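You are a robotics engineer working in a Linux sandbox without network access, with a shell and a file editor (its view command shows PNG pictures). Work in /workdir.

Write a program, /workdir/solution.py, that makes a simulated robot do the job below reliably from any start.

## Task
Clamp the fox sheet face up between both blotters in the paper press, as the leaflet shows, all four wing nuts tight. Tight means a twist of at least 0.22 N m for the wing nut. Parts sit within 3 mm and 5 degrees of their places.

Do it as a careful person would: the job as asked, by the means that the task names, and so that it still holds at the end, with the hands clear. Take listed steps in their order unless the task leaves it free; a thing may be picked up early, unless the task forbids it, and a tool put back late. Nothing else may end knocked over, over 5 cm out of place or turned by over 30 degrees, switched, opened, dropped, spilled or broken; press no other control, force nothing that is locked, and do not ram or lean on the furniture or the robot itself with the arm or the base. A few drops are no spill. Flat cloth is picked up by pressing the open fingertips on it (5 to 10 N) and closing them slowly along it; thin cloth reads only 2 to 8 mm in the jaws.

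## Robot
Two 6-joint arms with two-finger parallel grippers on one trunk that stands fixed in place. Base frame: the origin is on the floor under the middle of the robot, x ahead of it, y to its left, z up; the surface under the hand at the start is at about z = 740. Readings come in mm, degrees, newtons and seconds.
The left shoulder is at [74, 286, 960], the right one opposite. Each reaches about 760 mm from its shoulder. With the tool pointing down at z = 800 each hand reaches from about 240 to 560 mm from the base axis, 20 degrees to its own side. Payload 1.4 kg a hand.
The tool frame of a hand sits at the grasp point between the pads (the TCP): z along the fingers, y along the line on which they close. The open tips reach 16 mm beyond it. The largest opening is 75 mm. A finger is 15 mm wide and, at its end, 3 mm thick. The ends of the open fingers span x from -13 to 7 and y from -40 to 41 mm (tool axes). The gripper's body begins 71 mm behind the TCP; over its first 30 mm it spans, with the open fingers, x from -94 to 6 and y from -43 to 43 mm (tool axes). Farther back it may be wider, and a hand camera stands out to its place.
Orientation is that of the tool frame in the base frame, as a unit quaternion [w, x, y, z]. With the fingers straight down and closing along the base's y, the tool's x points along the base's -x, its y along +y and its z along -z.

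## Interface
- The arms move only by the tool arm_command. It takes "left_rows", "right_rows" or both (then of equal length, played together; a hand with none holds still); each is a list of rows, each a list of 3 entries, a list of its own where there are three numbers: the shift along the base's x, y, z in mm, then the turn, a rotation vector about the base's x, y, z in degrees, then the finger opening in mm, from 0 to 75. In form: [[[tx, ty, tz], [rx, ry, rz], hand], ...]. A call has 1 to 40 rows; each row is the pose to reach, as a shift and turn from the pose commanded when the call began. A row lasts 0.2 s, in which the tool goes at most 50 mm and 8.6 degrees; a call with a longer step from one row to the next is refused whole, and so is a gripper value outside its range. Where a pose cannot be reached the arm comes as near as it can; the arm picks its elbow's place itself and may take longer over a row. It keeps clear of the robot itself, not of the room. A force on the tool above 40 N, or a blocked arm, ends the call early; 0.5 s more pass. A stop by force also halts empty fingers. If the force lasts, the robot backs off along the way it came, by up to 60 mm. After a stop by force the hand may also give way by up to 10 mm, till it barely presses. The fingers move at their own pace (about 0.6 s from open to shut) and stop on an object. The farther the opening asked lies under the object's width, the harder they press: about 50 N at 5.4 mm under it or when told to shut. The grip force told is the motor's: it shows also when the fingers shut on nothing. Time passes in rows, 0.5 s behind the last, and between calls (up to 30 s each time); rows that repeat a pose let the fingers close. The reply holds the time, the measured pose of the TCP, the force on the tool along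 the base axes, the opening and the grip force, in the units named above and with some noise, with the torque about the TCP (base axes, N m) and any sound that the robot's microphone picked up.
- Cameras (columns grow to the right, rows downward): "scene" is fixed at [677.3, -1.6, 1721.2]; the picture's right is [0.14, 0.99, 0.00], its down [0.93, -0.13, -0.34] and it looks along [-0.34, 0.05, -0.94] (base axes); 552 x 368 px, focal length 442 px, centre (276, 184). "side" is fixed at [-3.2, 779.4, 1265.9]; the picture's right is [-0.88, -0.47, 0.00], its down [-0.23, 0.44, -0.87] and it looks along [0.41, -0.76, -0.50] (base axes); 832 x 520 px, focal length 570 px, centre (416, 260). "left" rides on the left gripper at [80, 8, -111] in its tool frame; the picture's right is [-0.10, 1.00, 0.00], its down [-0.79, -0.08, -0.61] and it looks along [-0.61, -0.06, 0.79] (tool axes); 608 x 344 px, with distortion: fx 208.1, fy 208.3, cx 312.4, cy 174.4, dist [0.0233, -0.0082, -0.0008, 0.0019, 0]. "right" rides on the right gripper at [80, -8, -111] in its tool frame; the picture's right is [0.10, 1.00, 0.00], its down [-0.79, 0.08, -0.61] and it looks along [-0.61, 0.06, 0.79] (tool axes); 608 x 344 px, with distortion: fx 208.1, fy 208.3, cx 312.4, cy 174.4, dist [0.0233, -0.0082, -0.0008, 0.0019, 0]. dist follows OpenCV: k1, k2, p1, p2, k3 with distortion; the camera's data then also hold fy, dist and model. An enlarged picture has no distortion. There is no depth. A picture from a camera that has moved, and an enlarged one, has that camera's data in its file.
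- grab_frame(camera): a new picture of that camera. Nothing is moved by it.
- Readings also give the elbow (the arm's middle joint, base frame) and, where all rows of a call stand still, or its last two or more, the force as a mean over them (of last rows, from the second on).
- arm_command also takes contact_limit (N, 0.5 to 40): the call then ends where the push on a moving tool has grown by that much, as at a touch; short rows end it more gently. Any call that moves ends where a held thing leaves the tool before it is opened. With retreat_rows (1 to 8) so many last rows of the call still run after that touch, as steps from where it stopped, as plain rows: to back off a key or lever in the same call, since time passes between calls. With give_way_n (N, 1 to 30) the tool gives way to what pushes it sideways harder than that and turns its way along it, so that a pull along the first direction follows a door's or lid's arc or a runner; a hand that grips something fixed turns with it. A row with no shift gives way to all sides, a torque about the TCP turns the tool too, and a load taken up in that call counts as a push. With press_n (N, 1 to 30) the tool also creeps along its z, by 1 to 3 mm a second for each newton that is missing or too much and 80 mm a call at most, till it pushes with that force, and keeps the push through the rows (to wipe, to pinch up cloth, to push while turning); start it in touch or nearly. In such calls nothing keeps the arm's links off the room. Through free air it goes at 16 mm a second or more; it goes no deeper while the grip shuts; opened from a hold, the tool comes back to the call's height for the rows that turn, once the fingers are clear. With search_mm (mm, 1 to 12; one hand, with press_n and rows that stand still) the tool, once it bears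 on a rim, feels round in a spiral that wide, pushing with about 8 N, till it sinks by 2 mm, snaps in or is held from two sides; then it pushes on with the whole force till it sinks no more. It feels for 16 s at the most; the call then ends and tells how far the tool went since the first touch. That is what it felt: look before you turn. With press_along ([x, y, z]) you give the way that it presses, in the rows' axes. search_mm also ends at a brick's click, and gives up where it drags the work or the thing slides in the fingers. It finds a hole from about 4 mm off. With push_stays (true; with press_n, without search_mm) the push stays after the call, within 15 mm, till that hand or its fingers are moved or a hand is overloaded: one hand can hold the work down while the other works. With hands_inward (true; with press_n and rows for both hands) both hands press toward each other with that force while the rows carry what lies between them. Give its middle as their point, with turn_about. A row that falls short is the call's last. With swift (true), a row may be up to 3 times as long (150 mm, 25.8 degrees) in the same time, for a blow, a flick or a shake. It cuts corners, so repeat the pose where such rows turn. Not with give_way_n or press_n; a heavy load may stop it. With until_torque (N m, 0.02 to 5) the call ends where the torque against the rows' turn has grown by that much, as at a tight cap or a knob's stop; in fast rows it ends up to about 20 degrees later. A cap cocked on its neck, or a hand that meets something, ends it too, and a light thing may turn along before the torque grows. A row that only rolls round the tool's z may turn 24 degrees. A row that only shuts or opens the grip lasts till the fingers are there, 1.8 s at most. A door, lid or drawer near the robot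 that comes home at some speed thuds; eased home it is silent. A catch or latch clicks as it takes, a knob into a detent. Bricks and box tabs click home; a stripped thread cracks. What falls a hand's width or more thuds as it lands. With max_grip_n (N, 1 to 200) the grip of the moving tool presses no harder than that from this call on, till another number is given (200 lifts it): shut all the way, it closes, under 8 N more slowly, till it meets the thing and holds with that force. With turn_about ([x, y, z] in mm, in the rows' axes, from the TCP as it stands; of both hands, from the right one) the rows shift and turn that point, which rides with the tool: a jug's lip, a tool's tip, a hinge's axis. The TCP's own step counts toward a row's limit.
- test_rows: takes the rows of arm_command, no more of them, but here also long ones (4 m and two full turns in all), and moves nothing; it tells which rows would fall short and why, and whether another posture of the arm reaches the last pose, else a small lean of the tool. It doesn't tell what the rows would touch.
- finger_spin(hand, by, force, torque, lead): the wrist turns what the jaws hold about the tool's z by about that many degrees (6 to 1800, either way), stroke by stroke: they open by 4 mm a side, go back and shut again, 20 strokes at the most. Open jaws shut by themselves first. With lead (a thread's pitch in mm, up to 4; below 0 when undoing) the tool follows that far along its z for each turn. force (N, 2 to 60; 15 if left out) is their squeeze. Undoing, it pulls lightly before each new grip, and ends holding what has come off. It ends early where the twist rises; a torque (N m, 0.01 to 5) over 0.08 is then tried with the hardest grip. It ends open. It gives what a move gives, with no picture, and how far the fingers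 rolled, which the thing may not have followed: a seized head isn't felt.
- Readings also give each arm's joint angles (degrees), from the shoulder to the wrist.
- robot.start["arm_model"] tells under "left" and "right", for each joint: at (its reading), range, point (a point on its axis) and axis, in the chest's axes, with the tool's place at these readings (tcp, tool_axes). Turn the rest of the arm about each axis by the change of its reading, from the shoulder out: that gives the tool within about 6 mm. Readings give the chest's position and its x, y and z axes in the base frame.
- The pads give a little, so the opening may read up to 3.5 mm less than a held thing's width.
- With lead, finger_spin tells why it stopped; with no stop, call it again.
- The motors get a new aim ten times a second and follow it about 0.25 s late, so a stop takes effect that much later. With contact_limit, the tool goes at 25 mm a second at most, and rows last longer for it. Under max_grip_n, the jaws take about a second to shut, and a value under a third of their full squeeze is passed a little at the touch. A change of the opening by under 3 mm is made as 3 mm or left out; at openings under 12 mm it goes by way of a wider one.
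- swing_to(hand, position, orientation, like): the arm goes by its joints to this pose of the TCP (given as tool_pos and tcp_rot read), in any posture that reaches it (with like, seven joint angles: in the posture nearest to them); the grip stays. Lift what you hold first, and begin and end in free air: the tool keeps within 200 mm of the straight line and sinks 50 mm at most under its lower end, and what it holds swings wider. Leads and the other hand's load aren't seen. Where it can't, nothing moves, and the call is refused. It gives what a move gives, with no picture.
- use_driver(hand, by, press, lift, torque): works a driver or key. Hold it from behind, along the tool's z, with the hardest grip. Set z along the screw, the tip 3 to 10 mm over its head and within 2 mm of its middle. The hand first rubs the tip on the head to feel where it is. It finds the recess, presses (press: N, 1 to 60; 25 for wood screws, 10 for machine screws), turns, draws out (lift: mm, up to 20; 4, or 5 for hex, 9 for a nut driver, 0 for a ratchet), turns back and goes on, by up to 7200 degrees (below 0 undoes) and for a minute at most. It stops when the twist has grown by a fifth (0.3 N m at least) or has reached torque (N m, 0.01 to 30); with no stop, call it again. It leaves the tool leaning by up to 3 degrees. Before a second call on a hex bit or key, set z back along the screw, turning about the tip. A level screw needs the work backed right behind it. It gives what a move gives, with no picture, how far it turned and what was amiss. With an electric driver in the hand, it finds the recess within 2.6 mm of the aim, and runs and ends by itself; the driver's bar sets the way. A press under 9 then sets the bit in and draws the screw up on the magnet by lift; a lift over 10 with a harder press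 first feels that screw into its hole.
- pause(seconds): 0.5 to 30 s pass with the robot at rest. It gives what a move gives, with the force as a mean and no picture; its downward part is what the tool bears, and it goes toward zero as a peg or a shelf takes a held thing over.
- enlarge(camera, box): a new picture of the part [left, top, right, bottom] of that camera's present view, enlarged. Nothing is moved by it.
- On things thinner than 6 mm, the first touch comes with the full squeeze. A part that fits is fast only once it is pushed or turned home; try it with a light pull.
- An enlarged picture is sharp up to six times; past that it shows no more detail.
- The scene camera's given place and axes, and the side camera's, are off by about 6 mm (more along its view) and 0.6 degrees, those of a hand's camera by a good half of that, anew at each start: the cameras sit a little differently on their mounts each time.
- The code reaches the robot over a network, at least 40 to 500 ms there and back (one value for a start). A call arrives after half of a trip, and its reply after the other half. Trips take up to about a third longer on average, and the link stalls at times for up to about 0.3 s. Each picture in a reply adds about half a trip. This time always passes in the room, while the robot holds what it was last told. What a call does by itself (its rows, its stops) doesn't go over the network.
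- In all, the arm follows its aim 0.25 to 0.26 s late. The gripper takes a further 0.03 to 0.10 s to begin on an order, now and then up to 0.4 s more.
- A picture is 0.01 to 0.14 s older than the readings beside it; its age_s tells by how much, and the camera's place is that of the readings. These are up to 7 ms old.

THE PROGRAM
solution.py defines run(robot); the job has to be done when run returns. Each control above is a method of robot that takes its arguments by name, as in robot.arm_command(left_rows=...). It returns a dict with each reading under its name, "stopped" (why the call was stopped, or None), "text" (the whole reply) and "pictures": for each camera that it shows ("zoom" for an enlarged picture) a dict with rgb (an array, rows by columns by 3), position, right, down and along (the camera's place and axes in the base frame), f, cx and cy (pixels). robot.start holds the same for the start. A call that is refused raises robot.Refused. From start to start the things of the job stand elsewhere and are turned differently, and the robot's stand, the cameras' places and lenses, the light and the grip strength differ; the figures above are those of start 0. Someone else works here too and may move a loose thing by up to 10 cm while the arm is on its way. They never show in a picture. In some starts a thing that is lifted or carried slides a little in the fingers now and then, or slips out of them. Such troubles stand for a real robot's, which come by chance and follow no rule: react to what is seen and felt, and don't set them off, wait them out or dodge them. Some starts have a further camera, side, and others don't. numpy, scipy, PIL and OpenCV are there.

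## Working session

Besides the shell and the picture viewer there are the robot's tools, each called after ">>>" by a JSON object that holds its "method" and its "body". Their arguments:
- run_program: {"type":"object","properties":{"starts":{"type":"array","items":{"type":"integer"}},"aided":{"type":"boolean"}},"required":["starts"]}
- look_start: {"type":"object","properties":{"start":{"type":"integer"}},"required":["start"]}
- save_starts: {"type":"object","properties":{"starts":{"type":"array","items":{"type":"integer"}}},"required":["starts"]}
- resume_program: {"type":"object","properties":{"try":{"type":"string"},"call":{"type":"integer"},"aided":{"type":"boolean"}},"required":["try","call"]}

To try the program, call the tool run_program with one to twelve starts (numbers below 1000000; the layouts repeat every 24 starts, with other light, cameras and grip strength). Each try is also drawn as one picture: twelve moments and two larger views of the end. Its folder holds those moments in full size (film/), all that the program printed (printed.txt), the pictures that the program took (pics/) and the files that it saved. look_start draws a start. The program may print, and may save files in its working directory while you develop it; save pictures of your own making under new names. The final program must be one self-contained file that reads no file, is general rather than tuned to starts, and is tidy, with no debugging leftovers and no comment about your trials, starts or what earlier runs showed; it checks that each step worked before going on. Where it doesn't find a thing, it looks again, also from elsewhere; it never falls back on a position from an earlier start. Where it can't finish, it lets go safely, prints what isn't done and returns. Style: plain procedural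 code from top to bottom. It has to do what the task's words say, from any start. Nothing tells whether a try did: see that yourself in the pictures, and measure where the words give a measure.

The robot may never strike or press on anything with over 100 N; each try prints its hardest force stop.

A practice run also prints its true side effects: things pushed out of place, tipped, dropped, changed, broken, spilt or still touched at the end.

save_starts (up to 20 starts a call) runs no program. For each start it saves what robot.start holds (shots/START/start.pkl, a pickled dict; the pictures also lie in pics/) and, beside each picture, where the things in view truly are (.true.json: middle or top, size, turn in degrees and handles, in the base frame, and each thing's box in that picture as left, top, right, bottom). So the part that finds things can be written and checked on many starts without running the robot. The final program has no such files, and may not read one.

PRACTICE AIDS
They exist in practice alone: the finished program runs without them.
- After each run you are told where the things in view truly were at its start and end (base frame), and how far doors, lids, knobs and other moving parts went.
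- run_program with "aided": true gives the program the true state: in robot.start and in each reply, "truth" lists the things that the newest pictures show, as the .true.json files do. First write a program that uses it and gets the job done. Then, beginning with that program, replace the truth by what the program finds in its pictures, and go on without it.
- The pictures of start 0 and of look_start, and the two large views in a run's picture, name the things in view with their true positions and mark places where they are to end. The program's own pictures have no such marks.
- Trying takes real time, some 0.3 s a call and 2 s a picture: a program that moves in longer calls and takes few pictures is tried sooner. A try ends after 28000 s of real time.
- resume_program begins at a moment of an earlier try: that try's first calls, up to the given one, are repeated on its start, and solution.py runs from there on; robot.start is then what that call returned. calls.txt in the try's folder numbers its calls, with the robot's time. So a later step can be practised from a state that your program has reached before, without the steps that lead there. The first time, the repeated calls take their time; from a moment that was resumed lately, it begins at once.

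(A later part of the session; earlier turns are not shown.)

```bash
cd /workdir && cat src/e_survey.py src/f_cal.py src/g_grip.py
```

```text
# ---------------------------------------------------------------- finding the things

MAP = np.stack(np.meshgrid(np.arange(180, 820, 2.0), np.arange(-600, 820, 2.0), indexing="ij"), -1)
# Where the sheets stand in their rack, in the order in which they are laid.
SLOTS = [(BLOTTER, 2, 67), (FOX, 49, 57.5), (BLOTTER, -48, 67)]


def new_part(kind, T, state="loose"):
    return SimpleNamespace(kind=kind, T=T, state=state, offset=np.zeros(3))


def box_of(part):
    return part.T @ flat(*part.kind.middle), part.kind.half


def stud_foot(i):
    return apply(job.base, STUDS[i])


def obstacles():
    """Boxes (pose, half sizes) round everything that the arms must keep clear of."""
    if not job.surveyed:
        return {"unknown": (flat(750, 0, 750), (500, 1200, 130))}
    boxes = {"trunk": (np.eye(4), TRUNK),
             "table": (job.board @ flat(200, 0, -58), (410, 1200, 50)),
             "board": (job.board @ flat(0, 0, -20), (*BOARD, 20)),
             "leaflet": (job.board @ pose(rot(Y, 31), [255, 60, 120]), (6, 270, 165)),
             "shirts": (job.board @ flat(100, -850, 40), (250, 380, 60)),
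             "base": (job.base @ flat(0, 0, -11), (*PRESS, 11)),
             "rack": (job.rack @ flat(0, 0, 14), (50, 70, 14))}
    for i, stud in enumerate(STUDS):
        boxes["stud%d" % i] = (job.base @ flat(*stud + STUD_HEIGHT / 2 * Z), (4, 4, STUD_HEIGHT / 2))
    if job.plate.state != "held":
        boxes["plate"] = (job.plate.T @ flat(0, 0, PLATE_THICK / 2), (*PRESS, PLATE_THICK / 2))
        boxes["handle"] = (job.plate.T @ flat(0, 0, HANDLE_TOP / 2), (*HANDLE, HANDLE_TOP / 2))
    for part in job.sheets + job.washers + job.nuts:
        if part.state != "held":
            boxes[name_of(part)] = box_of(part)
    return boxes


def name_of(part):
    return "handle" if part is job.plate else "part%d" % id(part)


def map_points(z):
    return np.dstack([MAP, np.full(MAP.shape[:2], z)])


def top_down(view, z):
    """The view drawn as a map of the level z, and which of the map's cells it shows."""
    return sample(view.image, project(view, map_points(z))), in_sight(view, map_points(z))


def masked_mean(values, mask, kernel):
    total, weight = (cv2.filter2D(a.astype("f4"), -1, kernel.astype("f4"), borderType=cv2.BORDER_CONSTANT)
                     for a in (values * mask, mask))
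    return total / np.maximum(weight, 0.5 * kernel.sum())


def peaks(score, apart, count):
    """Map cells of the highest scores, at least so many mm apart."""
    score, cells = score.copy(), []
    for _ in range(count):
        cell = np.unravel_index(score.argmax(), score.shape)
        if score[cell] > 0:
            cells.append(cell)
        score[np.linalg.norm(MAP - MAP[cell], axis=2) < apart] = 0
    return cells


def rectangles(evidence, half, z, yaws, allowed, count):
    """Poses of the rectangles that best match a map of evidence for (1) and against (-1) them."""
    reach = 2 * int(np.hypot(*half) / 2) + 20
    offsets = np.stack(np.meshgrid(*[np.arange(-reach, reach + 1, 2.0)] * 2, indexing="ij"), -1)
    scores = []
    for yaw in yaws:
        beyond = (np.abs(offsets @ rot(Z, yaw)[:2, :2]) - half).max(-1)
        kernel = np.where(beyond < 0, 1, -1.0 * (beyond < 18)).astype("f4")
        scores.append(cv2.filter2D(evidence.astype("f4"), -1, kernel, borderType=cv2.BORDER_CONSTANT))
    scores = np.array(scores)
    return [flat(*MAP[cell], z, yaws[scores[:, cell[0], cell[1]].argmax()])
            for cell in peaks(scores.max(0) * allowed, 150, count)]


def over_board(points, margin):
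    return (np.abs(apply(inv(job.board), points)[..., :2]) < np.add(BOARD, margin)).all(-1)


def find_board(view):
    image, shown = top_down(view, BOARD_Z)
    bare = shown & (woody(image) < 0.2) & (bluish(image) < 0.2) & (image[..., 1] > 30)
    near = (np.abs(MAP - [490, 100]) < [200, 350]).all(-1)
    table, board = np.percentile(greenness(image)[bare & near], [15, 85])
    evidence = (2 * ramp(greenness(image), table, board) - 1) * bare
    boards = rectangles(evidence, BOARD, BOARD_Z, np.arange(-8, 8.1, 1), near, 1)
    if not boards:
        raise Trouble("the drawing board was not found")
    rim = [along_sides(corners(BOARD), 40) + (green_inside,)]
    job.board = fit(view, boards[0], rim, [10, 10, 0.01, 0.01, 0.01, 2], [6, 4, 2])[0]


def wooden_rectangles(view):
    image, shown = top_down(view, 762)
    wood = np.maximum(woody(image), bluish(image) * (job.sheets[0].state == "laid"))
    evidence = (2 * wood - 1) * shown * (apply(inv(job.board), map_points(762))[..., 0] > -BOARD[0] - 25)
    return rectangles(evidence, PRESS, 762, np.arange(0, 180, 5), over_board(map_points(762), 60), 3)


def whole_board(margin):
    return apply(job.board, corners(np.add(BOARD, margin)))


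def locate_base(view, guess, reach):
    return locate(view, BASE, swivelled(guess, (0, -4, 4)), reach, [30, 30, 30, 5, 5, 5])


def locate_plate(view, guess, reach):
    """The plate as it lies like the guess, or tilted from that where this fits clearly better."""
    guesses = nudged(best_overlaps(view, PLATE, swivelled(guess, (0, -4, 4)), reach)[0])
    level, level_fit = best_fit(view, PLATE, guesses, 5, [30, 30, 3, 0.3, 0.3, 5], 0.94)
    tilted, tilted_fit = best_fit(view, PLATE, [level] + guesses, 5, [30, 30, 4, 3, 3, 5], max(0.85, level_fit - 0.02))
    return (tilted, tilted_fit) if tilted_fit > level_fit + 0.03 else (level, level_fit)


def find_base(view):
    for T in wooden_rectangles(view):
        close = scene_view(apply(T, corners(PRESS)), 35)
        base, found = locate_base(close, levelled(T, BASE_Z), 30)
        show("base", close, T[:3, 3], found)  # DEV
        if found > 0.6:
            return base
    return None


def find_plate(view):
    """The plate on the board or, once it is laid, on the press."""
    laid = job.plate.state == "laid"
    for T in wooden_rectangles(view):
        if laid or np.linalg.norm((T - job.base)[:2, 3]) > 120:
            close = scene_view(apply(T, corners(PRESS)), 35)
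            plate, found = locate_plate(close, levelled(T, job.plate.T[2, 3] if laid else BOARD_Z), 30)
            show("plate", close, T[:3, 3], found)  # DEV
            if found > 0.55:
                return plate
    return None


def slot_pose(rack, index):
    kind, y, z = SLOTS[index]
    return rack @ pose(rot(X, 2 if kind is FOX else -2) @ np.c_[-X, Z, Y], [0, y, z])


def find_rack(view):
    """Finds the rack by the blotters that stand in it; returns its pose or None."""
    standing = [i for i in (0, 2) if job.sheets[i].state == "racked"]
    blotters = make_kind([apply(slot_pose(np.eye(4), i), BLOTTER.body[0]) for i in standing], bluish, blue_inside, 5)
    image, shown = top_down(view, 830)
    allowed = shown & over_board(map_points(830), 30) & (box_distance(job.base, (*PRESS, 99), map_points(830)) > 30)
    for cell in peaks(cv2.GaussianBlur((bluish(image) * allowed).astype("f4"), (0, 0), 20), 100, 2):
        guesses = [flat(*MAP[cell], BOARD_Z, yaw) @ flat(*-blotters.middle * [1, 1, 0]) for yaw in range(-24, 25, 4)]
        close = scene_view(apply(guesses[6], np.vstack(blotters.body)), 45)
        rack, found = locate(close, blotters, guesses, 45, [30, 30, 2, 1, 1, 5])
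        show("rack", close, rack[:3, 3], heading(rack[:3, 0]), found)  # DEV
        if found > 0.35:
            return levelled(rack, BOARD_Z)
    return None


def hidden_by_things(view, z, on_plate):
    """Which cells of the map of the level z are covered by the large things or hidden behind them."""
    bodies = [apply(job.plate.T, PLATE.body[1]), apply(job.rack, block((70, 70), 0, 28))]
    bodies += [apply(sheet.T, sheet.kind.body[0]) for sheet in job.sheets if sheet.state == "racked"]
    bodies += [apply(job.base, cylinder(20, 0, 45) + stud) for stud in STUDS]
    bodies += [] if on_plate else [apply(job.base, BASE.body[0]), apply(job.plate.T, PLATE.body[0])]
    mask = np.zeros(view.image.shape[:2], "u1")
    for body in bodies + view.screens:
        if apply(inv(view.T), body)[:, 2].min() > 20:
            cv2.fillConvexPoly(mask, cv2.convexHull(project(view, body).astype("i4")), 1)
    return sample(mask.astype("f4"), project(view, map_points(z))) > 0.1


def over_plate(points):
    return (np.abs(apply(inv(job.plate.T), points)[..., :2]) < PRESS).all(-1)


def floor_at(points, margin=0):
    """The height of what bears things at these points, with the board grown by the margin."""
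    level = np.where(over_board(points, margin), BOARD_Z, TABLE_Z)
    return np.where(over_plate(points), job.plate.T[2, 3] + PLATE_THICK, level)


def resting(kind, R, point, level):
    """The pose of a part that is turned as R and rests on the level with its middle over the point."""
    T = pose(R, point - R @ kind.middle)
    return shifted(T, (level - apply(T, np.vstack(kind.body))[:, 2].min()) * Z)


def resting_poses(kind, point):
    """Groups of the ways in which a nut or a washer can lie at this place, the likeliest first."""
    levels = sorted({float(floor_at(point, margin)) for margin in (-14, 14)}, reverse=True)
    if kind is NUT:
        return [[resting(kind, rot(Z, yaw) @ rot(X, -tilt), point, level)
                 for tilt in tilts for yaw in range(0, 360 if tilt % 180 else 180, 15)]
                for level in levels for tilts in ((0, 90), (121, 180))]
    poses = [resting(kind, np.eye(3), point, level) for level in levels]
    local = apply(inv(job.board), point)
    for axis in np.flatnonzero(np.abs(np.abs(local[:2]) - BOARD) < 14):
        across = np.cross(Z, job.board[:3, axis] * np.sign(local[axis]))
        poses += [pose(rot(across, tilt), [*point[:2], BOARD_Z + 1.5]) for tilt in (22, 40)]
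    return [poses]


def locate_small(view, kind, point, reach, likely=()):
    """The pose of a nut or a washer near the point, and how well it fits both the view and what it rests on.

    A hand's camera knows its own height less well than the fixed one.
    """
    def rated(guess, spread):
        T, found = best_fit(view, kind, [guess], 1 + reach / 6, spread)
        body = apply(T, np.vstack(kind.body))
        sunk, floating = (floor_at(body, -3) - body[:, 2]).max(), (body[:, 2] - floor_at(body, 3)).min()
        return T, found - 0.3 * ramp(max(sunk, floating) - doubt, 0, 4)

    give = 4 if kind is NUT else 2 if floor_at(point, -14) == floor_at(point, 14) else 10
    best, doubt = (None, -1.0), 3 if view.T[2, 3] > 1400 else 12
    for guesses in [likely] * bool(likely) + resting_poses(kind, point):
        for guess in best_overlaps(view, kind, guesses, reach)[:4] + guesses[:1]:
            T, found = rated(guess, [20, 20, 1.5, give, give, 15])
            best = (T, found) if found > best[1] + 0.03 else best
            if best[1] > 0.85:
                break
        if best[1] > 0.85:
            break
    else:
        leaning, found = rated(best[0], [20, 20, 3, 20, 20, 15])
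        best = (leaning, found) if found > best[1] + 0.12 else best
    fit(view, best[0], kind, [0.01] * 6, [2])  # DEV
    return best


def find_small(view, look, kind, parts, on_plate=False):
    """Adds to the parts the loose nuts or washers that the view shows, each confirmed by a closer look."""
    z = job.plate.T[2, 3] + PLATE_THICK + 6 if on_plate else BOARD_Z + 6
    image, shown = top_down(view, z)
    shown &= ~hidden_by_things(view, z, on_plate) & (over_plate(map_points(z)) == on_plate)
    radius = np.hypot(*np.mgrid[-30:31:2, -30:31:2])
    inner = 10 if kind is WASHER else 14
    values = kind.likeness(image)
    score = (masked_mean(values, shown, radius < inner)
             - masked_mean(values, shown, (radius > inner + 4) & (radius < inner + 12)))
    if kind is WASHER and not on_plate:
        score *= 1 - ramp(cv2.blur(brassy(image).astype("f4"), (9, 9)), 0.05, 0.2)
    local = apply(inv(job.board), map_points(z))
    allowed = shown & over_board(map_points(z), 130) & (local[..., 0] > -BOARD[0] - 45) & (local[..., 0] < BOARD[0] + 22)
    for cell in peaks((score - 0.08) * allowed, 20, 14):
        if len(parts) == 4:
            break
        if any(np.linalg.norm(MAP[cell] - box_of(part)[0][:2, 3]) < 14 for part in parts):
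            continue
        point = np.r_[MAP[cell], z]
        close = look(point, 35)
        T, found = locate_small(close, kind, point, 14)
        show("small", close, MAP[cell], score[cell], T[:3, 3], tilt_of(T), found)  # DEV
        if found > 0.55 and all(np.linalg.norm(T[:3, 3] - part.T[:3, 3]) > 12 for part in parts):
            parts.append(new_part(kind, T))


def viewpoints():
    """Wide views of the board, each with a way to look closer: from the fixed camera, then from the hands."""
    for _ in range(2):
        yield scene_view(whole_board(100), 0), scene_view
    for arm, y in ((job.arms[0], 430), (job.arms[0], 130), (job.arms[1], -130), (job.arms[1], -330)):
        if not arm.held:
            travel(arm, pose(pointing_down(0, -20), [370, y, 960]), 75)
            yield hand_view(arm, whole_board(100), 0), lambda points, pad: hand_view(arm, points, pad)
            park(arm)


def search(finder, name):
    for view, _ in viewpoints():
        T = finder(view)
        if T is not None:
            return T
    raise Trouble("the %s was not found" % name)


def search_small(kind, parts, everywhere):
    """Finds the loose washers or nuts anew."""
    parts[:] = [part for part in parts if part.state != "loose"]
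    for view, look in viewpoints():
        for on_plate in (False, True):
            if len(parts) < 4:
                find_small(view, look, kind, parts, on_plate)
        if len(parts) == 4 or not everywhere:
            return


def press_parts():
    return [part for part in job.sheets + [job.plate] + job.washers + job.nuts if part.state in ("laid", "on")]


def press_is_at(base):
    """Notes a new place of the base and of all that is on it; the base looks the same from both ends."""
    base = base @ flat(0, 0, 0, 180 * (base[:3, 0] @ job.base[:3, 0] < 0))
    for part in press_parts():
        part.T = base @ inv(job.base) @ part.T
    job.base = base


def level_camera():
    """Finds the board and the base, and corrects the fixed camera so that the base is level and at its height."""
    find_board(scene_view(map_points(BOARD_Z)[::30, ::30], 0))
    base = search(find_base, "press base")
    job.base = levelled(base, BASE_Z)
    job.scene_pose = job.base @ inv(base) @ job.scene_pose
    find_board(scene_view(whole_board(100), 0))


def survey():
    """Finds all the things where they are now."""
    for arm in job.arms:
        park(arm)
    if job.base is None:
        level_camera()
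    elif job.plate.state == "laid":
        plate = levelled(search(find_plate, "press"), BASE_Z)
        press_is_at(plate)
    else:
        press_is_at(levelled(search(find_base, "press base"), BASE_Z))
    if job.plate.state == "loose":
        job.plate.T = search(find_plate, "plate")
    if job.sheets[2].state == "racked":
        job.rack = search(find_rack, "rack of sheets")
    for i, sheet in enumerate(job.sheets):
        sheet.T = slot_pose(job.rack, i) if sheet.state == "racked" else sheet.T
    if job.closed:
        check_studs()
    search_small(WASHER, job.washers, job.plate.state == "laid")
    search_small(NUT, job.nuts, job.plate.state == "laid")
    job.surveyed = True


# ---------------------------------------------------------------- calibration

def finger_edges():
    """The outlines of the fully open fingers as the hand's camera sees them."""
    rim = np.array([[5, 17.8, -35], [5.5, 7.45, -11.4], [5.5, 2.55, 15.5], [5.5, 0, 15.5],
                    [-5.8, -0.2, 16], [-30, 0.5, -11]]) + 37.5 * Y
    P, D = along_sides(rim, 7, closed=False)
    return [(P, D, dark_inside), (P * [1, -1, 1], D * [-1, 1, -1], dark_inside)]


def calibration_poses(arm):
    """A few widely different postures from which the hand's camera sees the press base."""
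    options = []
    for distance in (240, 310, 380, 450):
        for yaw, lean, sway in itertools.product(range(-150, 151, 25), (-15, 5, 25), (-30, -15, 0, 15, 30)):
            R = rot(X, sway) @ pointing_down(yaw, lean)
            sight = R @ [-0.45, 0, 0.89]
            T = pose(R, job.base[:3, 3] - distance * sight - R @ arm.mount[:3, 3])
            q, room = joints_for(arm, T)
            if sight[2] < -0.58 and room > 4 and clearance(arm_balls(arm, q, 75)) > 45:
                options.append((q, T))
        if distance > 300 and len(options) > 20:
            break
    if len(options) < 5:
        raise Trouble("the %s hand cannot look at the press base" % arm.name)
    scale = np.array([1, 1, 1, 1.5, 1.5, 0.6])
    chosen = [min(options, key=lambda o: o[0][5])]
    while len(chosen) < 5:
        chosen.append(max(options, key=lambda o: min(np.linalg.norm((o[0] - c[0]) * scale) for c in chosen)))
    return sorted(chosen, key=lambda o: o[0][5])


def solve_errors(arm, sightings, mounts):
    """Fits the arm's errors to where its camera truly was, and to where that sees the fingertips."""
    tips = np.median([apply(inv(M), [0, 0, 10]) for M in mounts], axis=0) if mounts else None

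    def misses(errors):
        arm.errors = errors
        mount = camera_mount(arm)
        terms = [between(true_pose(arm, q, play), camera @ inv(mount)) / ([0.8] * 3 + [0.15] * 3)
                 for q, play, camera in sightings]
        if mounts:
            terms.append((apply(mount, tips) - [0, 0, 10]) / 0.05)
        return np.concatenate(terms + [errors / ERROR_SPREAD])

    result = least_squares(misses, arm.errors, x_scale=ERROR_SPREAD, loss="soft_l1", f_scale=3, ftol=1e-4)
    arm.errors = result.x
    log("cal", arm.name, len(sightings), len(mounts), result.x, "rms", np.sqrt(np.mean(result.fun ** 2)))  # DEV


def calibrate(arm):
    sightings, mounts = [], []
    fingertips = [[6, 45, 16], [6, -45, 16], [6, 55, -30], [6, -55, -30]]
    for q, T in calibration_poses(arm):
        travel(arm, T if joints_for(arm, T)[1] > 0 else true_pose(arm, q), 75)
        note(job.robot.pause(seconds=0.5))
        view = hand_view(arm, np.vstack([apply(job.base, corners(PRESS)), apply(tool_pose(arm), fingertips)]), 15)
        seen, found = locate_base(view, job.base, 55)
        show("cal", view, found)  # DEV
        if found > 0.5:
            sightings.append((arm.q, arm.play, job.base @ inv(seen) @ view.T))
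        view.T, view.screens = arm.mount, []
        seen, found = fit(view, np.eye(4), finger_edges(), [6, 6, 6, 0.3, 0.3, 0.3], [16, 10, 6, 3, 2])
        log("tips", between(np.eye(4), seen), found)  # DEV
        if found > 0.7:
            mounts.append(inv(seen) @ arm.mount)
        if len(sightings) == 1:
            solve_errors(arm, sightings, mounts)
    if len(sightings) < 3 or not mounts:
        raise Trouble("the %s hand's camera could not be calibrated" % arm.name)
    solve_errors(arm, sightings, mounts)
    arm.calibrated = True


# ---------------------------------------------------------------- taking and holding

TIP_CORNERS = np.array([[6.0, 0, 17], [-5.5, 0, 17]])


def tips_round(point, R, level):
    """The tool pose with the very ends of the fingers round the point and down on the level."""
    T = pose(R, point - R @ [0.3 + 4 * -R[2, 0], 0, 13])
    return shifted(T, (level - apply(T, TIP_CORNERS)[:, 2].min()) * Z)


def room_along(arm, poses):
    return min(joints_for(arm, T)[1] for T in poses)


def off_trunk(arm, q, opening):
    """The room between the trunk and a hand that bears down at q, going by the readings as the robot itself does."""
    balls = tool_balls(shifted(forward(arm, q), -10 * Z), opening)
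    return (box_distance(np.eye(4), TRUNK, balls[:, :3]) - balls[:, 3]).min()


def room_for(arm, T, opening, skip, load=None, lift=45):
    """How much room to spare the hand has at T and above it; the fingers' ends may be on the surface."""
    q, room = joints_for(arm, T)
    if room > 1:
        room = min(room, joints_for(arm, shifted(T, lift * Z))[1] + 1)
    if room <= 1:
        return room - 1
    balls = arm_balls(arm, q, opening, load)
    ends = np.linalg.norm(balls[:, :3] - apply(T, 17 * Z), axis=1) < opening / 2 + 22
    floors = ("table", "board", "base", "plate")
    return min(room - 1, clearance(balls[~ends], skip) - 5, 2 * clearance(balls[ends], tuple(skip) + floors) - 3,
               4 * clearance(balls[ends] + [0, 0, 7, 0], skip) - 6, off_trunk(arm, q, opening))


def look_at(arm, part, reach):
    """Finds a washer or a nut anew with the hand's camera; tells whether it lies about as was thought."""
    view = hand_view(arm, apply(part.T, np.vstack(part.kind.body)), max(reach, 10) + 4)
    T, found = locate_small(view, part.kind, apply(part.T, part.kind.middle), reach, [part.T])
    show("look", view, between(part.T, T), found, guess=part.T)  # DEV
    if found < 0.5:
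        raise Trouble("a part is not where it was seen")
    change, part.T = between(part.T, T), T
    return np.linalg.norm(change[:3]) < 16 and np.linalg.norm(change[3:]) < 20


def rise(arm, height, speed=15):
    return glide(arm, shifted(tool_pose(arm), height * Z), speed=speed)


def push(arm, shift, speed=4):
    """Shifts the commanded pose, whatever the tool meets: the soft arm then presses or drags."""
    count = int(np.linalg.norm(shift) / speed) + 1
    return checked(send(arm, [shifted(arm.command, shift * (i + 1) / count) for i in range(count)]))


def bear_down(arm, T, depth=4):
    """Goes straight to T and on downward until the soft arm rests lightly on what is there."""
    checked(glide(arm, T, shifted(T, -depth * Z), speed=7))
    for _ in range(4):
        before = tool_pose(arm)[2, 3]
        if before > T[2, 3] - depth + 3.5 and arm.force[2] > 2.5:
            return
        push(arm, -3 * Z)
        log("bear", tool_pose(arm)[2, 3] - T[2, 3], arm.force)  # DEV
        if before - tool_pose(arm)[2, 3] < 0.6:
            return


def take_hold(arm, part, width, slack=3.5):
    """Shuts the fingers on a part and notes how it lies in the hand."""
    gap = fingers(arm, 0)
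    log("gap", gap, width)  # DEV
    if not width - slack - 1 < gap < width + 1.5:
        raise Trouble("the fingers did not close on the part as they should")
    arm.held, arm.hold, part.state = part, inv(tool_pose(arm)) @ part.T, "held"
    carry(arm, arm.hold)


def carry(arm, hold):
    half = arm.held.kind.half
    step = max(8, half.max() / 4)
    points = box_points(np.maximum(half - 3, 0), step) + arm.held.kind.middle
    arm.hold, arm.load = hold, np.c_[apply(hold, points), np.full(len(points), 3.0)]


def holder_of(part):
    return next(arm for arm in job.arms if arm.held is part)


def let_go(arm, opening, state="loose"):
    fingers(arm, opening)
    if arm.held:
        arm.held.T, arm.held.state = tool_pose(arm) @ arm.hold, state
    arm.held = arm.hold = arm.load = None
```

```bash
cd /workdir && cat src/m_steps.py src/dev.py exp13.py t35.py
```

```text
# ---------------------------------------------------------------- the steps of the job

def loose(parts):
    return [part for part in parts if part.state == "loose"]


def in_the_way(target):
    """The loose parts that the press would meet on its way to the target."""
    if np.linalg.norm(between(job.base, target)) < 1:
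        return []
    return [part for part in loose(job.washers + job.nuts) if off_path(target, part.T[:3, 3]) < 16 + part.kind.half[0]]


def plan_washer(target):
    """The best way to bring a flat washer straight to a bare stud, or None; those in the press's way go first."""
    options, first = [], [name_of(part) for part in in_the_way(target)]
    for arm, lean in itertools.product(job.arms, (SPIN_LEAN, 0, 22)):
        takes = [best_grip(arm, part, lean) + (part,) for part in loose(job.washers) if lies_flat(part)]
        puts = [best_approach(arm, seat, lean) + (seat,) for seat in job.seats if not seat.washer]
        for (take_room, turn, part), (put_room, yaw, seat) in itertools.product(takes, puts):
            if take_room > 0 and put_room > 3:
                rating = min(take_room, put_room, 8) - abs(lean - SPIN_LEAN) / 6 + 20 * (name_of(part) in first) + whim()
                options.append((rating, arm, part, turn, lean, seat, yaw))
    return max(options, key=lambda o: o[0])[1:] if options else None


def bring_press():
    """Looks afresh at the press's way to its working place; clears a part off that way, or else tows the press."""
    survey()
    target = working_place()
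    if in_the_way(target):
        move_small(in_the_way(target), [], target)
    elif target is not job.base:
        tow_press(target)


def put_washers():
    for _ in range(20):
        bare = [seat for seat in job.seats if not seat.washer]
        if not bare:
            rel("blotter", "press plate", "spacer washer"); snapshot("washers")  # DEV
            return
        if not loose(job.washers):
            raise Trouble("a washer was not found")
        target = working_place()
        option = plan_washer(target)
        takers = [arm for arm in job.arms if any(best_approach(arm, seat, SPIN_LEAN)[0] > 3 for seat in bare)]
        if option:
            arm, part, turn, lean, seat, yaw = option
            log("WASHER", arm.name, part.T[:3, 3], turn, lean, seat.index, yaw)  # DEV
            if pick_small(arm, part, turn, lean):
                fit_washer(arm, seat, yaw)
        elif target is job.base or takers and (in_the_way(target) or not all(map(lies_flat, loose(job.washers)))):
            first = [name_of(part) for part in in_the_way(target)]
            move_small(sorted(loose(job.washers), key=lambda w: (name_of(w) not in first, lies_flat(w))), takers, target)
        else:
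            bring_press()
    raise Trouble("the washers are not all on")


def plan_nut():
    """The best way to bring a standing nut straight to a stud that has none, or None."""
    options = []
    for seat in job.seats:
        for arm in [] if seat.nut else spinners(seat):
            for part in filter(lies_flat, loose(job.nuts)):
                room, turn = best_grip(arm, part, SPIN_LEAN)
                if room > 0:
                    rating = min(room, 6) + min(spin_room(arm, seat), 10) / 2 - part.T[1, 3] / 1000 + whim()
                    options.append((rating, arm, part, turn, seat))
    return max(options, key=lambda o: o[0])[1:] if options else None


def bring_nut(bare):
    """Starts a nut on a stud or, where none lies ready for that, moves one to where it can be taken to the bare one."""
    option = plan_nut()
    if option:
        arm, part, turn, seat = option
        log("NUT", arm.name, part.T[:3, 3], turn, seat.index)  # DEV
        if pick_small(arm, part, turn, SPIN_LEAN):
            start_nut(arm, seat)
    else:
        move_small(sorted(loose(job.nuts), key=lambda nut: -nut.T[1, 3] - 30 * whim()), spinners(bare), job.base)


def put_nuts():
    for _ in range(30):
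        target = working_place()
        started = [seat for seat in job.seats if seat.nut and not seat.down]
        bare = [seat for seat in job.seats if not seat.nut]
        if target is not job.base:
            bring_press()
        elif started:
            arms = spinners(started[0])
            run_down(min(arms, key=lambda arm: np.linalg.norm(tool_pose(arm)[:3, 3] - stud_tip(started[0]))), started[0])
            snapshot("down%d" % sum(seat.down for seat in job.seats))  # DEV
        elif not bare:
            return
        elif not loose(job.nuts):
            raise Trouble("a nut was not found")
        else:
            bring_nut(bare[0])
    raise Trouble("the nuts are not all on")


def tighten_nuts():
    """Goes round crosswise until none of the nuts gives any more at the full twist."""
    firm = 0
    for seat in job.seats * 9:
        arms = spinners(seat)
        if not arms:
            bring_press()
            continue
        tight, went = tighten(max(arms, key=lambda arm: arm.side), seat)
        firm = 0 if not tight else firm + 1 if went < 12 else 1
        rel("press plate", "wing nut", "press base")  # DEV
        if firm == 4:
            snapshot("tight")  # DEV
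            return
    raise Trouble("the nuts are not all tight")


def return_press():
    for shift, turn in ((5, 3), (8, 5), (20, 10)):
        way = between(job.base, job.base if job.home is None else job.home)
        if np.linalg.norm(way[:2]) < shift and abs(way[5]) < turn:
            return
        slide_press(job.home)
    raise Trouble("the press is not back at its place")


def calibrate_arms():
    for arm in job.arms:
        if not arm.calibrated:
            calibrate(arm)
    snapshot("cal")  # DEV


# ---------------------------------------------------------------- recovery

def put_away(arm):
    """Sets a held washer or nut down on a free spot."""
    part = arm.held
    checked(rise(arm, 35))
    T = plan_setting_down(arm, part, arm.hold, righting_lean(arm.hold)[0], [], job.base)
    if T is None:
        raise Trouble("there is no free spot for the part in the hand")
    set_down(arm, T)


def on_a_stud(part, T):
    """Whether the part is a nut that is so low over a stud that its thread may have taken."""
    return part.kind is NUT and any(np.linalg.norm(T[:3, 3] - stud_tip(seat) + 8 * Z) < 14 for seat in job.seats)


def make_safe(arm):
    """Relaxes the arm, sets down what it holds, except a sheet, and takes the hand clear."""
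    part = arm.held
    arm.burden = arm.burden * Z * (not job.closed)
    note(job.robot.pause(seconds=1))
    if arm.adrift:
        regain(arm)
    send(arm, joint_rows(arm, [against_friction(arm, arm.q, arm.q)], 8))
    if any(part is sheet for sheet in job.sheets):
        checked(rise(arm, 30))
        return
    if part is job.plate and arm.gap > 12 and not job.closed:
        put_plate_back(arm)
    elif part and part is not job.plate and arm.gap > 8 and not on_a_stud(part, tool_pose(arm) @ arm.hold):
        put_away(arm)
    release(arm)


def release(arm):
    """Opens the hand where it is and takes it up where it is near anything."""
    arm.burden = 0 * Z
    let_go(arm, max(arm.opening, arm.gap + 20))
    if job.closed:
        job.plate.T, job.plate.state = plate_place(), "laid"
    if clearance(arm_balls(arm, arm.q, arm.opening)) < 25:
        rise(arm, 40)


def lower_load(arm):
    """Lowers what the hand holds until it is just over whatever is beneath."""
    for _ in range(4):
        glide(arm, shifted(tool_pose(arm), -max(0, clearance(tool_balls(tool_pose(arm), arm.opening, arm.load))) * Z), speed=8)


def withdraw(arm):
    """Lets go safely of anything that the hand still holds and folds the arm away."""
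    for action in (make_safe, lower_load, release):
        try:
            if arm.held or arm.opening < 10:
                action(arm)
        except (Trouble, job.robot.Refused) as trouble:
            print("While letting go: %s." % trouble)
    try:
        park(arm)
    except (Trouble, job.robot.Refused) as trouble:
        print("The %s arm is not folded away: %s." % (arm.name, trouble))


def progress():
    return job.stacked + job.closed + sum(bool(seat.washer) + bool(seat.nut) + seat.down for seat in job.seats)


def whim():
    """A random amount for rating a choice; it grows with the setbacks since the last progress, so other ways get tried."""
    return 2.5 * job.setbacks * job.chance.random() if job.setbacks and progress() <= job.reached else 0.0


def attempt(step):
    """Runs a step; after trouble it makes the hands safe, looks round anew and goes on with the step."""
    job.setbacks, job.reached = 0, progress()
    while True:
        try:
            if job.troubled:
                for arm in job.arms:
                    make_safe(arm)
                survey()
                job.troubled = False
            return step()
        except (Trouble, job.robot.Refused) as trouble:
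            log("TROUBLE", step.__name__, repr(trouble)); snapshot("trouble%d" % job.calls)  # DEV
            job.setbacks = 1 if progress() > job.reached else job.setbacks + 1
            job.troubled, job.reached = True, max(job.reached, progress())
            if job.setbacks == 8:
                raise Trouble(str(trouble))


def start_job(robot):
    job.robot = robot
    job.robot = Spy(robot)  # DEV
    job.arms = [make_arm("left"), make_arm("right")]
    note(robot.start)
    job.scene_pose = camera_pose(robot.start["pictures"]["scene"])
    job.sheets, job.plate = [new_part(kind, None, "racked") for kind, _, _ in SLOTS], new_part(PLATE, None)
    job.washers, job.nuts, job.seats = [], [], new_seats()
    job.base = job.home = None
    job.setbacks, job.chance = 0, np.random.default_rng(0)
    job.stacked, job.surveyed, job.closed, job.troubled = 0, False, False, False


STEPS = [(survey, "finding the parts"), (calibrate_arms, "calibrating the arms"), (stack_sheets, "laying the sheets"),
         (lay_plate, "laying the plate"), (survey, "finding the washers and nuts"),
         (put_washers, "putting on the washers"), (put_nuts, "putting on the nuts"),
         (tighten_nuts, "tightening the nuts"), (return_press, "sliding the press back to its place")]


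def do_steps(steps):
    for i, (step, _) in enumerate(steps):
        try:
            attempt(step)
        except Trouble as trouble:
            print("Not done: %s (%s)." % (", ".join(name for _, name in steps[i:]), trouble))
            return False
    return True


def run(robot):
    start_job(robot)
    if do_steps(STEPS):
        print("The press is loaded and its four nuts are tight.")
    for arm in job.arms:
        withdraw(arm)
# development aids
import pickle, time, os
np.set_printoptions(precision=2, suppress=True, linewidth=200)
_n = [0]
def log(*a):
    with open('log.txt', 'a') as f:
        print('[%.0f #%d]' % (getattr(job, 'now', 0), getattr(job, 'calls', 0)), *[('%.2f' % x if isinstance(x, (float, np.floating)) else x) for x in a], file=f)
def overlay(view):
    im = np.ascontiguousarray(view.image[:, :, ::-1].astype('u1'))
    v, uv, w, g = getattr(job, 'last_fit', (None,) * 4)
    if v is view:
        for p, gg, ww in zip(uv, g, w):
            if abs(p).max() < 5000: cv2.circle(im, (int(p[0]), int(p[1])), 1, (0, 255, 0) if gg > .3 else (0, 0, 255) if ww > .3 else (255, 0, 0), -1)
    return im
def show(name, view, *a, **extra):
    _n[0] += 1
    os.makedirs('dbg', exist_ok=True)
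    f = 'dbg/%03d_%s' % (_n[0], name)
    cv2.imwrite(f + '.jpg', overlay(view), [1, 88])
    pickle.dump(dict(rgb=view.image.astype('u1'), T=view.T, f=view.f, centre=view.centre, screens=view.screens, tools=[tool_pose(x) for x in job.arms], gaps=[x.gap for x in job.arms], **extra), open(f + '.pkl', 'wb'))
    log(f[4:], *a)
def load_view(f):
    d = pickle.load(open(f, 'rb'))
    return SimpleNamespace(image=d['rgb'].astype('f4'), **d)
class Spy:
    def __init__(s, r): s.r = r; s.start = r.start; s.Refused = r.Refused; job.calls = 0; job.truth = r.start.get('truth')
    def __getattr__(s, k):
        def call(**kw):
            job.calls += 1
            r = getattr(s.r, k)(**kw)
            job.now = r.get('time_s', getattr(job, 'now', 0))
            if r.get('truth'): job.truth = r['truth']
            odd = [l for l in r['text'].split('\n') if not l.startswith(('time_s', 'left_', 'right_', 'chest', 'left joints', 'right joints', 'taken')) and 'times; it has' not in l]
            if odd: log('   >>', k, ' | '.join(odd)[:400])
            return r
        return call
KINDS = dict(NUT=NUT, WASHER=WASHER, PLATE=PLATE, BLOTTER=BLOTTER, FOX=FOX)
class _P(pickle.Pickler):
    def persistent_id(s, o):
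        for k, v in KINDS.items():
            if o is v: return k
class _U(pickle.Unpickler):
    def persistent_load(s, k): return KINDS[k]
def snapshot(name):
    d = {k: v for k, v in vars(job).items() if k not in ('robot', 'last_fit')}
    with open('state_%s.pkl' % name, 'wb') as f: _P(f).dump((d, job.robot.start))
    log('snapshot', name)
def load_state(f):
    d, start = _U(open(f, 'rb')).load()
    vars(job).update(d)
    for a in job.arms: a.burden = getattr(a, 'burden', 0 * Z)
    for k, v in dict(setbacks=0, chance=np.random.default_rng(0), home=None, stacked=3, surveyed=True, troubled=False, closed=job.plate.state=='laid').items():
        if not hasattr(job, k): setattr(job, k, v)
    if not hasattr(job, 'seats'): job.seats = new_seats()
    return start
def restore(robot, f):
    start = load_state(f); calls = job.calls
    now = robot.start
    job.robot = Spy(robot); job.robot.start = start; job.calls = calls
    if 'left_tool_pos' in now: note(now)
def truth(name):
    return [t for t in job.truth if t['name'] == name]
def shot(name, cam, P, pad):
    if cam == 'side': v = enlarged('side', camera_pose(job.robot.start['pictures']['side']), P, pad)
    elif cam == 'scene': v = scene_view(P, pad)
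    else: v = hand_view(cam, P, pad)
    show(name, v); return v
def record(arm, part, options):
    with open('moves.pkl', 'ab') as f: pickle.dump((arm.name, np.array([inverse(arm, T)[0] for T in part]), arm.q, arm.held and arm.held.kind.half[0], arm.force, arm.torque, arm.gap, list(options)), f)
def rel(*names):
    if not job.truth: return
    job.robot.grab_frame(camera='scene')
    if not truth('press base'): return log('TRUE no base')
    b=truth('press base')[0]
    log('TRUE',b['centre'][:2],b['yaw'],[(t['name'][-5:],np.subtract(t['centre'],b['centre']).tolist(),wrap(t['yaw']-b['yaw'],180),t['tilt']) for name in names for t in truth(name) if t['tilt'] not in (88,92) and t is not b])

def resume(robot, name):
    import glob
    best = None
    for f in sorted(glob.glob('/workdir/runs/*/state_%s.pkl' % name))[::-1][:60]:
        d, _ = _U(open(f, 'rb')).load()
        miss = abs(d['now'] - robot.start['time_s'])
        if best is None or miss < best[0]: best = (miss, f)
        if miss < 1.2: break
    restore(robot, best[1]); log('RESUMED', best[1][14:], best[0])

def tr(name,near):
    job.robot.grab_frame(camera='scene')
    c=[t for t in job.truth if t['name']==name]
    if not c: log('TRUE none',name);return
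    t=min(c,key=lambda t:np.linalg.norm(np.subtract(t['centre'],near)))
    log('TRUE',t['name'],t['centre'],t.get('yaw'),t.get('tilt'))
    return t

def probe(arm, seat):
    foot, gap, wings = come_to_nut(arm, seat)
    take_hub(arm, foot, wings_at(arm, foot, wings)[0])
    q0 = arm.q.copy(); c0 = inverse(arm, arm.command)[0]; out = []
    for k in range(1, 30):
        T = turned(forward(arm, c0), forward(arm, q0)[:3, 3], Z, -1.2 * k)
        send(arm, [T, T, T])
        out.append((round(float(q0[5] - arm.q[5]), 1), round(float(arm.torque[2]), 2)))
        if arm.torque[2] > 0.6: break
    log('PROBE', seat.index, out)
    send(arm, [forward(arm, arm.q)]); fingers(arm, NUT_OPENING)
    log('PROBE went', wings - see_nut(arm, seat, foot, gap, wings + np.arange(0, 180, 15))[2])
    rise(arm, 35)

_amiss = amiss
job.target = np.zeros(3)
def amiss(offset): return _amiss(offset - job.target)
def run(robot):
    start_job(robot); do_steps(STEPS[:2])
    rng = np.random.default_rng(int(abs(robot.start['left_tool_pos'][0]) * 10))
    n = 0
    try:
        for index, sheet in enumerate(job.sheets):
            arm, grip = plan_sheet(index); take_sheet(arm, sheet, grip); lay_sheet(arm, index)
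            sheet_offset(index, True); rel("blotter", "fox sheet")
            for size in (7, 3, 0):
                a = rng.uniform(0, 6.3); job.target = size * np.array([np.cos(a), np.sin(a), 0])
                job.big = 1 + n % 2; n += 1
                slide_sheet(index)
                log('RESULT', index, job.big, sheet_offset(index, True) - job.target); rel("blotter", "fox sheet")
            if index == 1: sheet_offset(0, False)
    except (Trouble, robot.Refused) as t:
        log('TROUBLE', repr(t))
import glob,re,sys,numpy as np
num=lambda s:[float(x) for x in s.split()]
for d in sorted(glob.glob('runs/%s*'%sys.argv[1])):
    cur=None
    for l in open(d+'/log.txt'):
        b=re.findall(r'\[([-0-9. e+]*)\]',l[l.find(']')+1:])
        if 'slide with' in l: cur=dict(arm=l.split('slide with ')[1][0],q=num(b[2]),H=[],e=[],got=[],spot=b[0])
        elif 'touched' in l: cur['z']=num(b[0])[2]
        elif ' drag ' in l: cur['H'].append(num(b[0]));cur['e'].append(num(b[3]));cur['got'].append(num(b[2]))
        elif 'RESULT' in l:
            H=np.array(cur['H']+[[0,0]]);q=cur['q'];e=np.array(cur['e']+[[0,0,0]]);g=np.array(cur['got']+[[0]*5])
            print(d[-2:],l.split('RESULT')[1][1:4],cur['arm'],'pitch%4.0f roll%4.0f z%5.1f n%2d home(%5.1f %5.1f) sumJ4 %5.1f sumJ5 %5.1f e4 %.1f -> %s'%(sum(q[1:4]),q[5],cur['z'],len(H)-1,*H[0],g[:,3].sum(),g[:,4].sum(),np.median(e[:,1]),np.round(num(b[0]),1)))
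```

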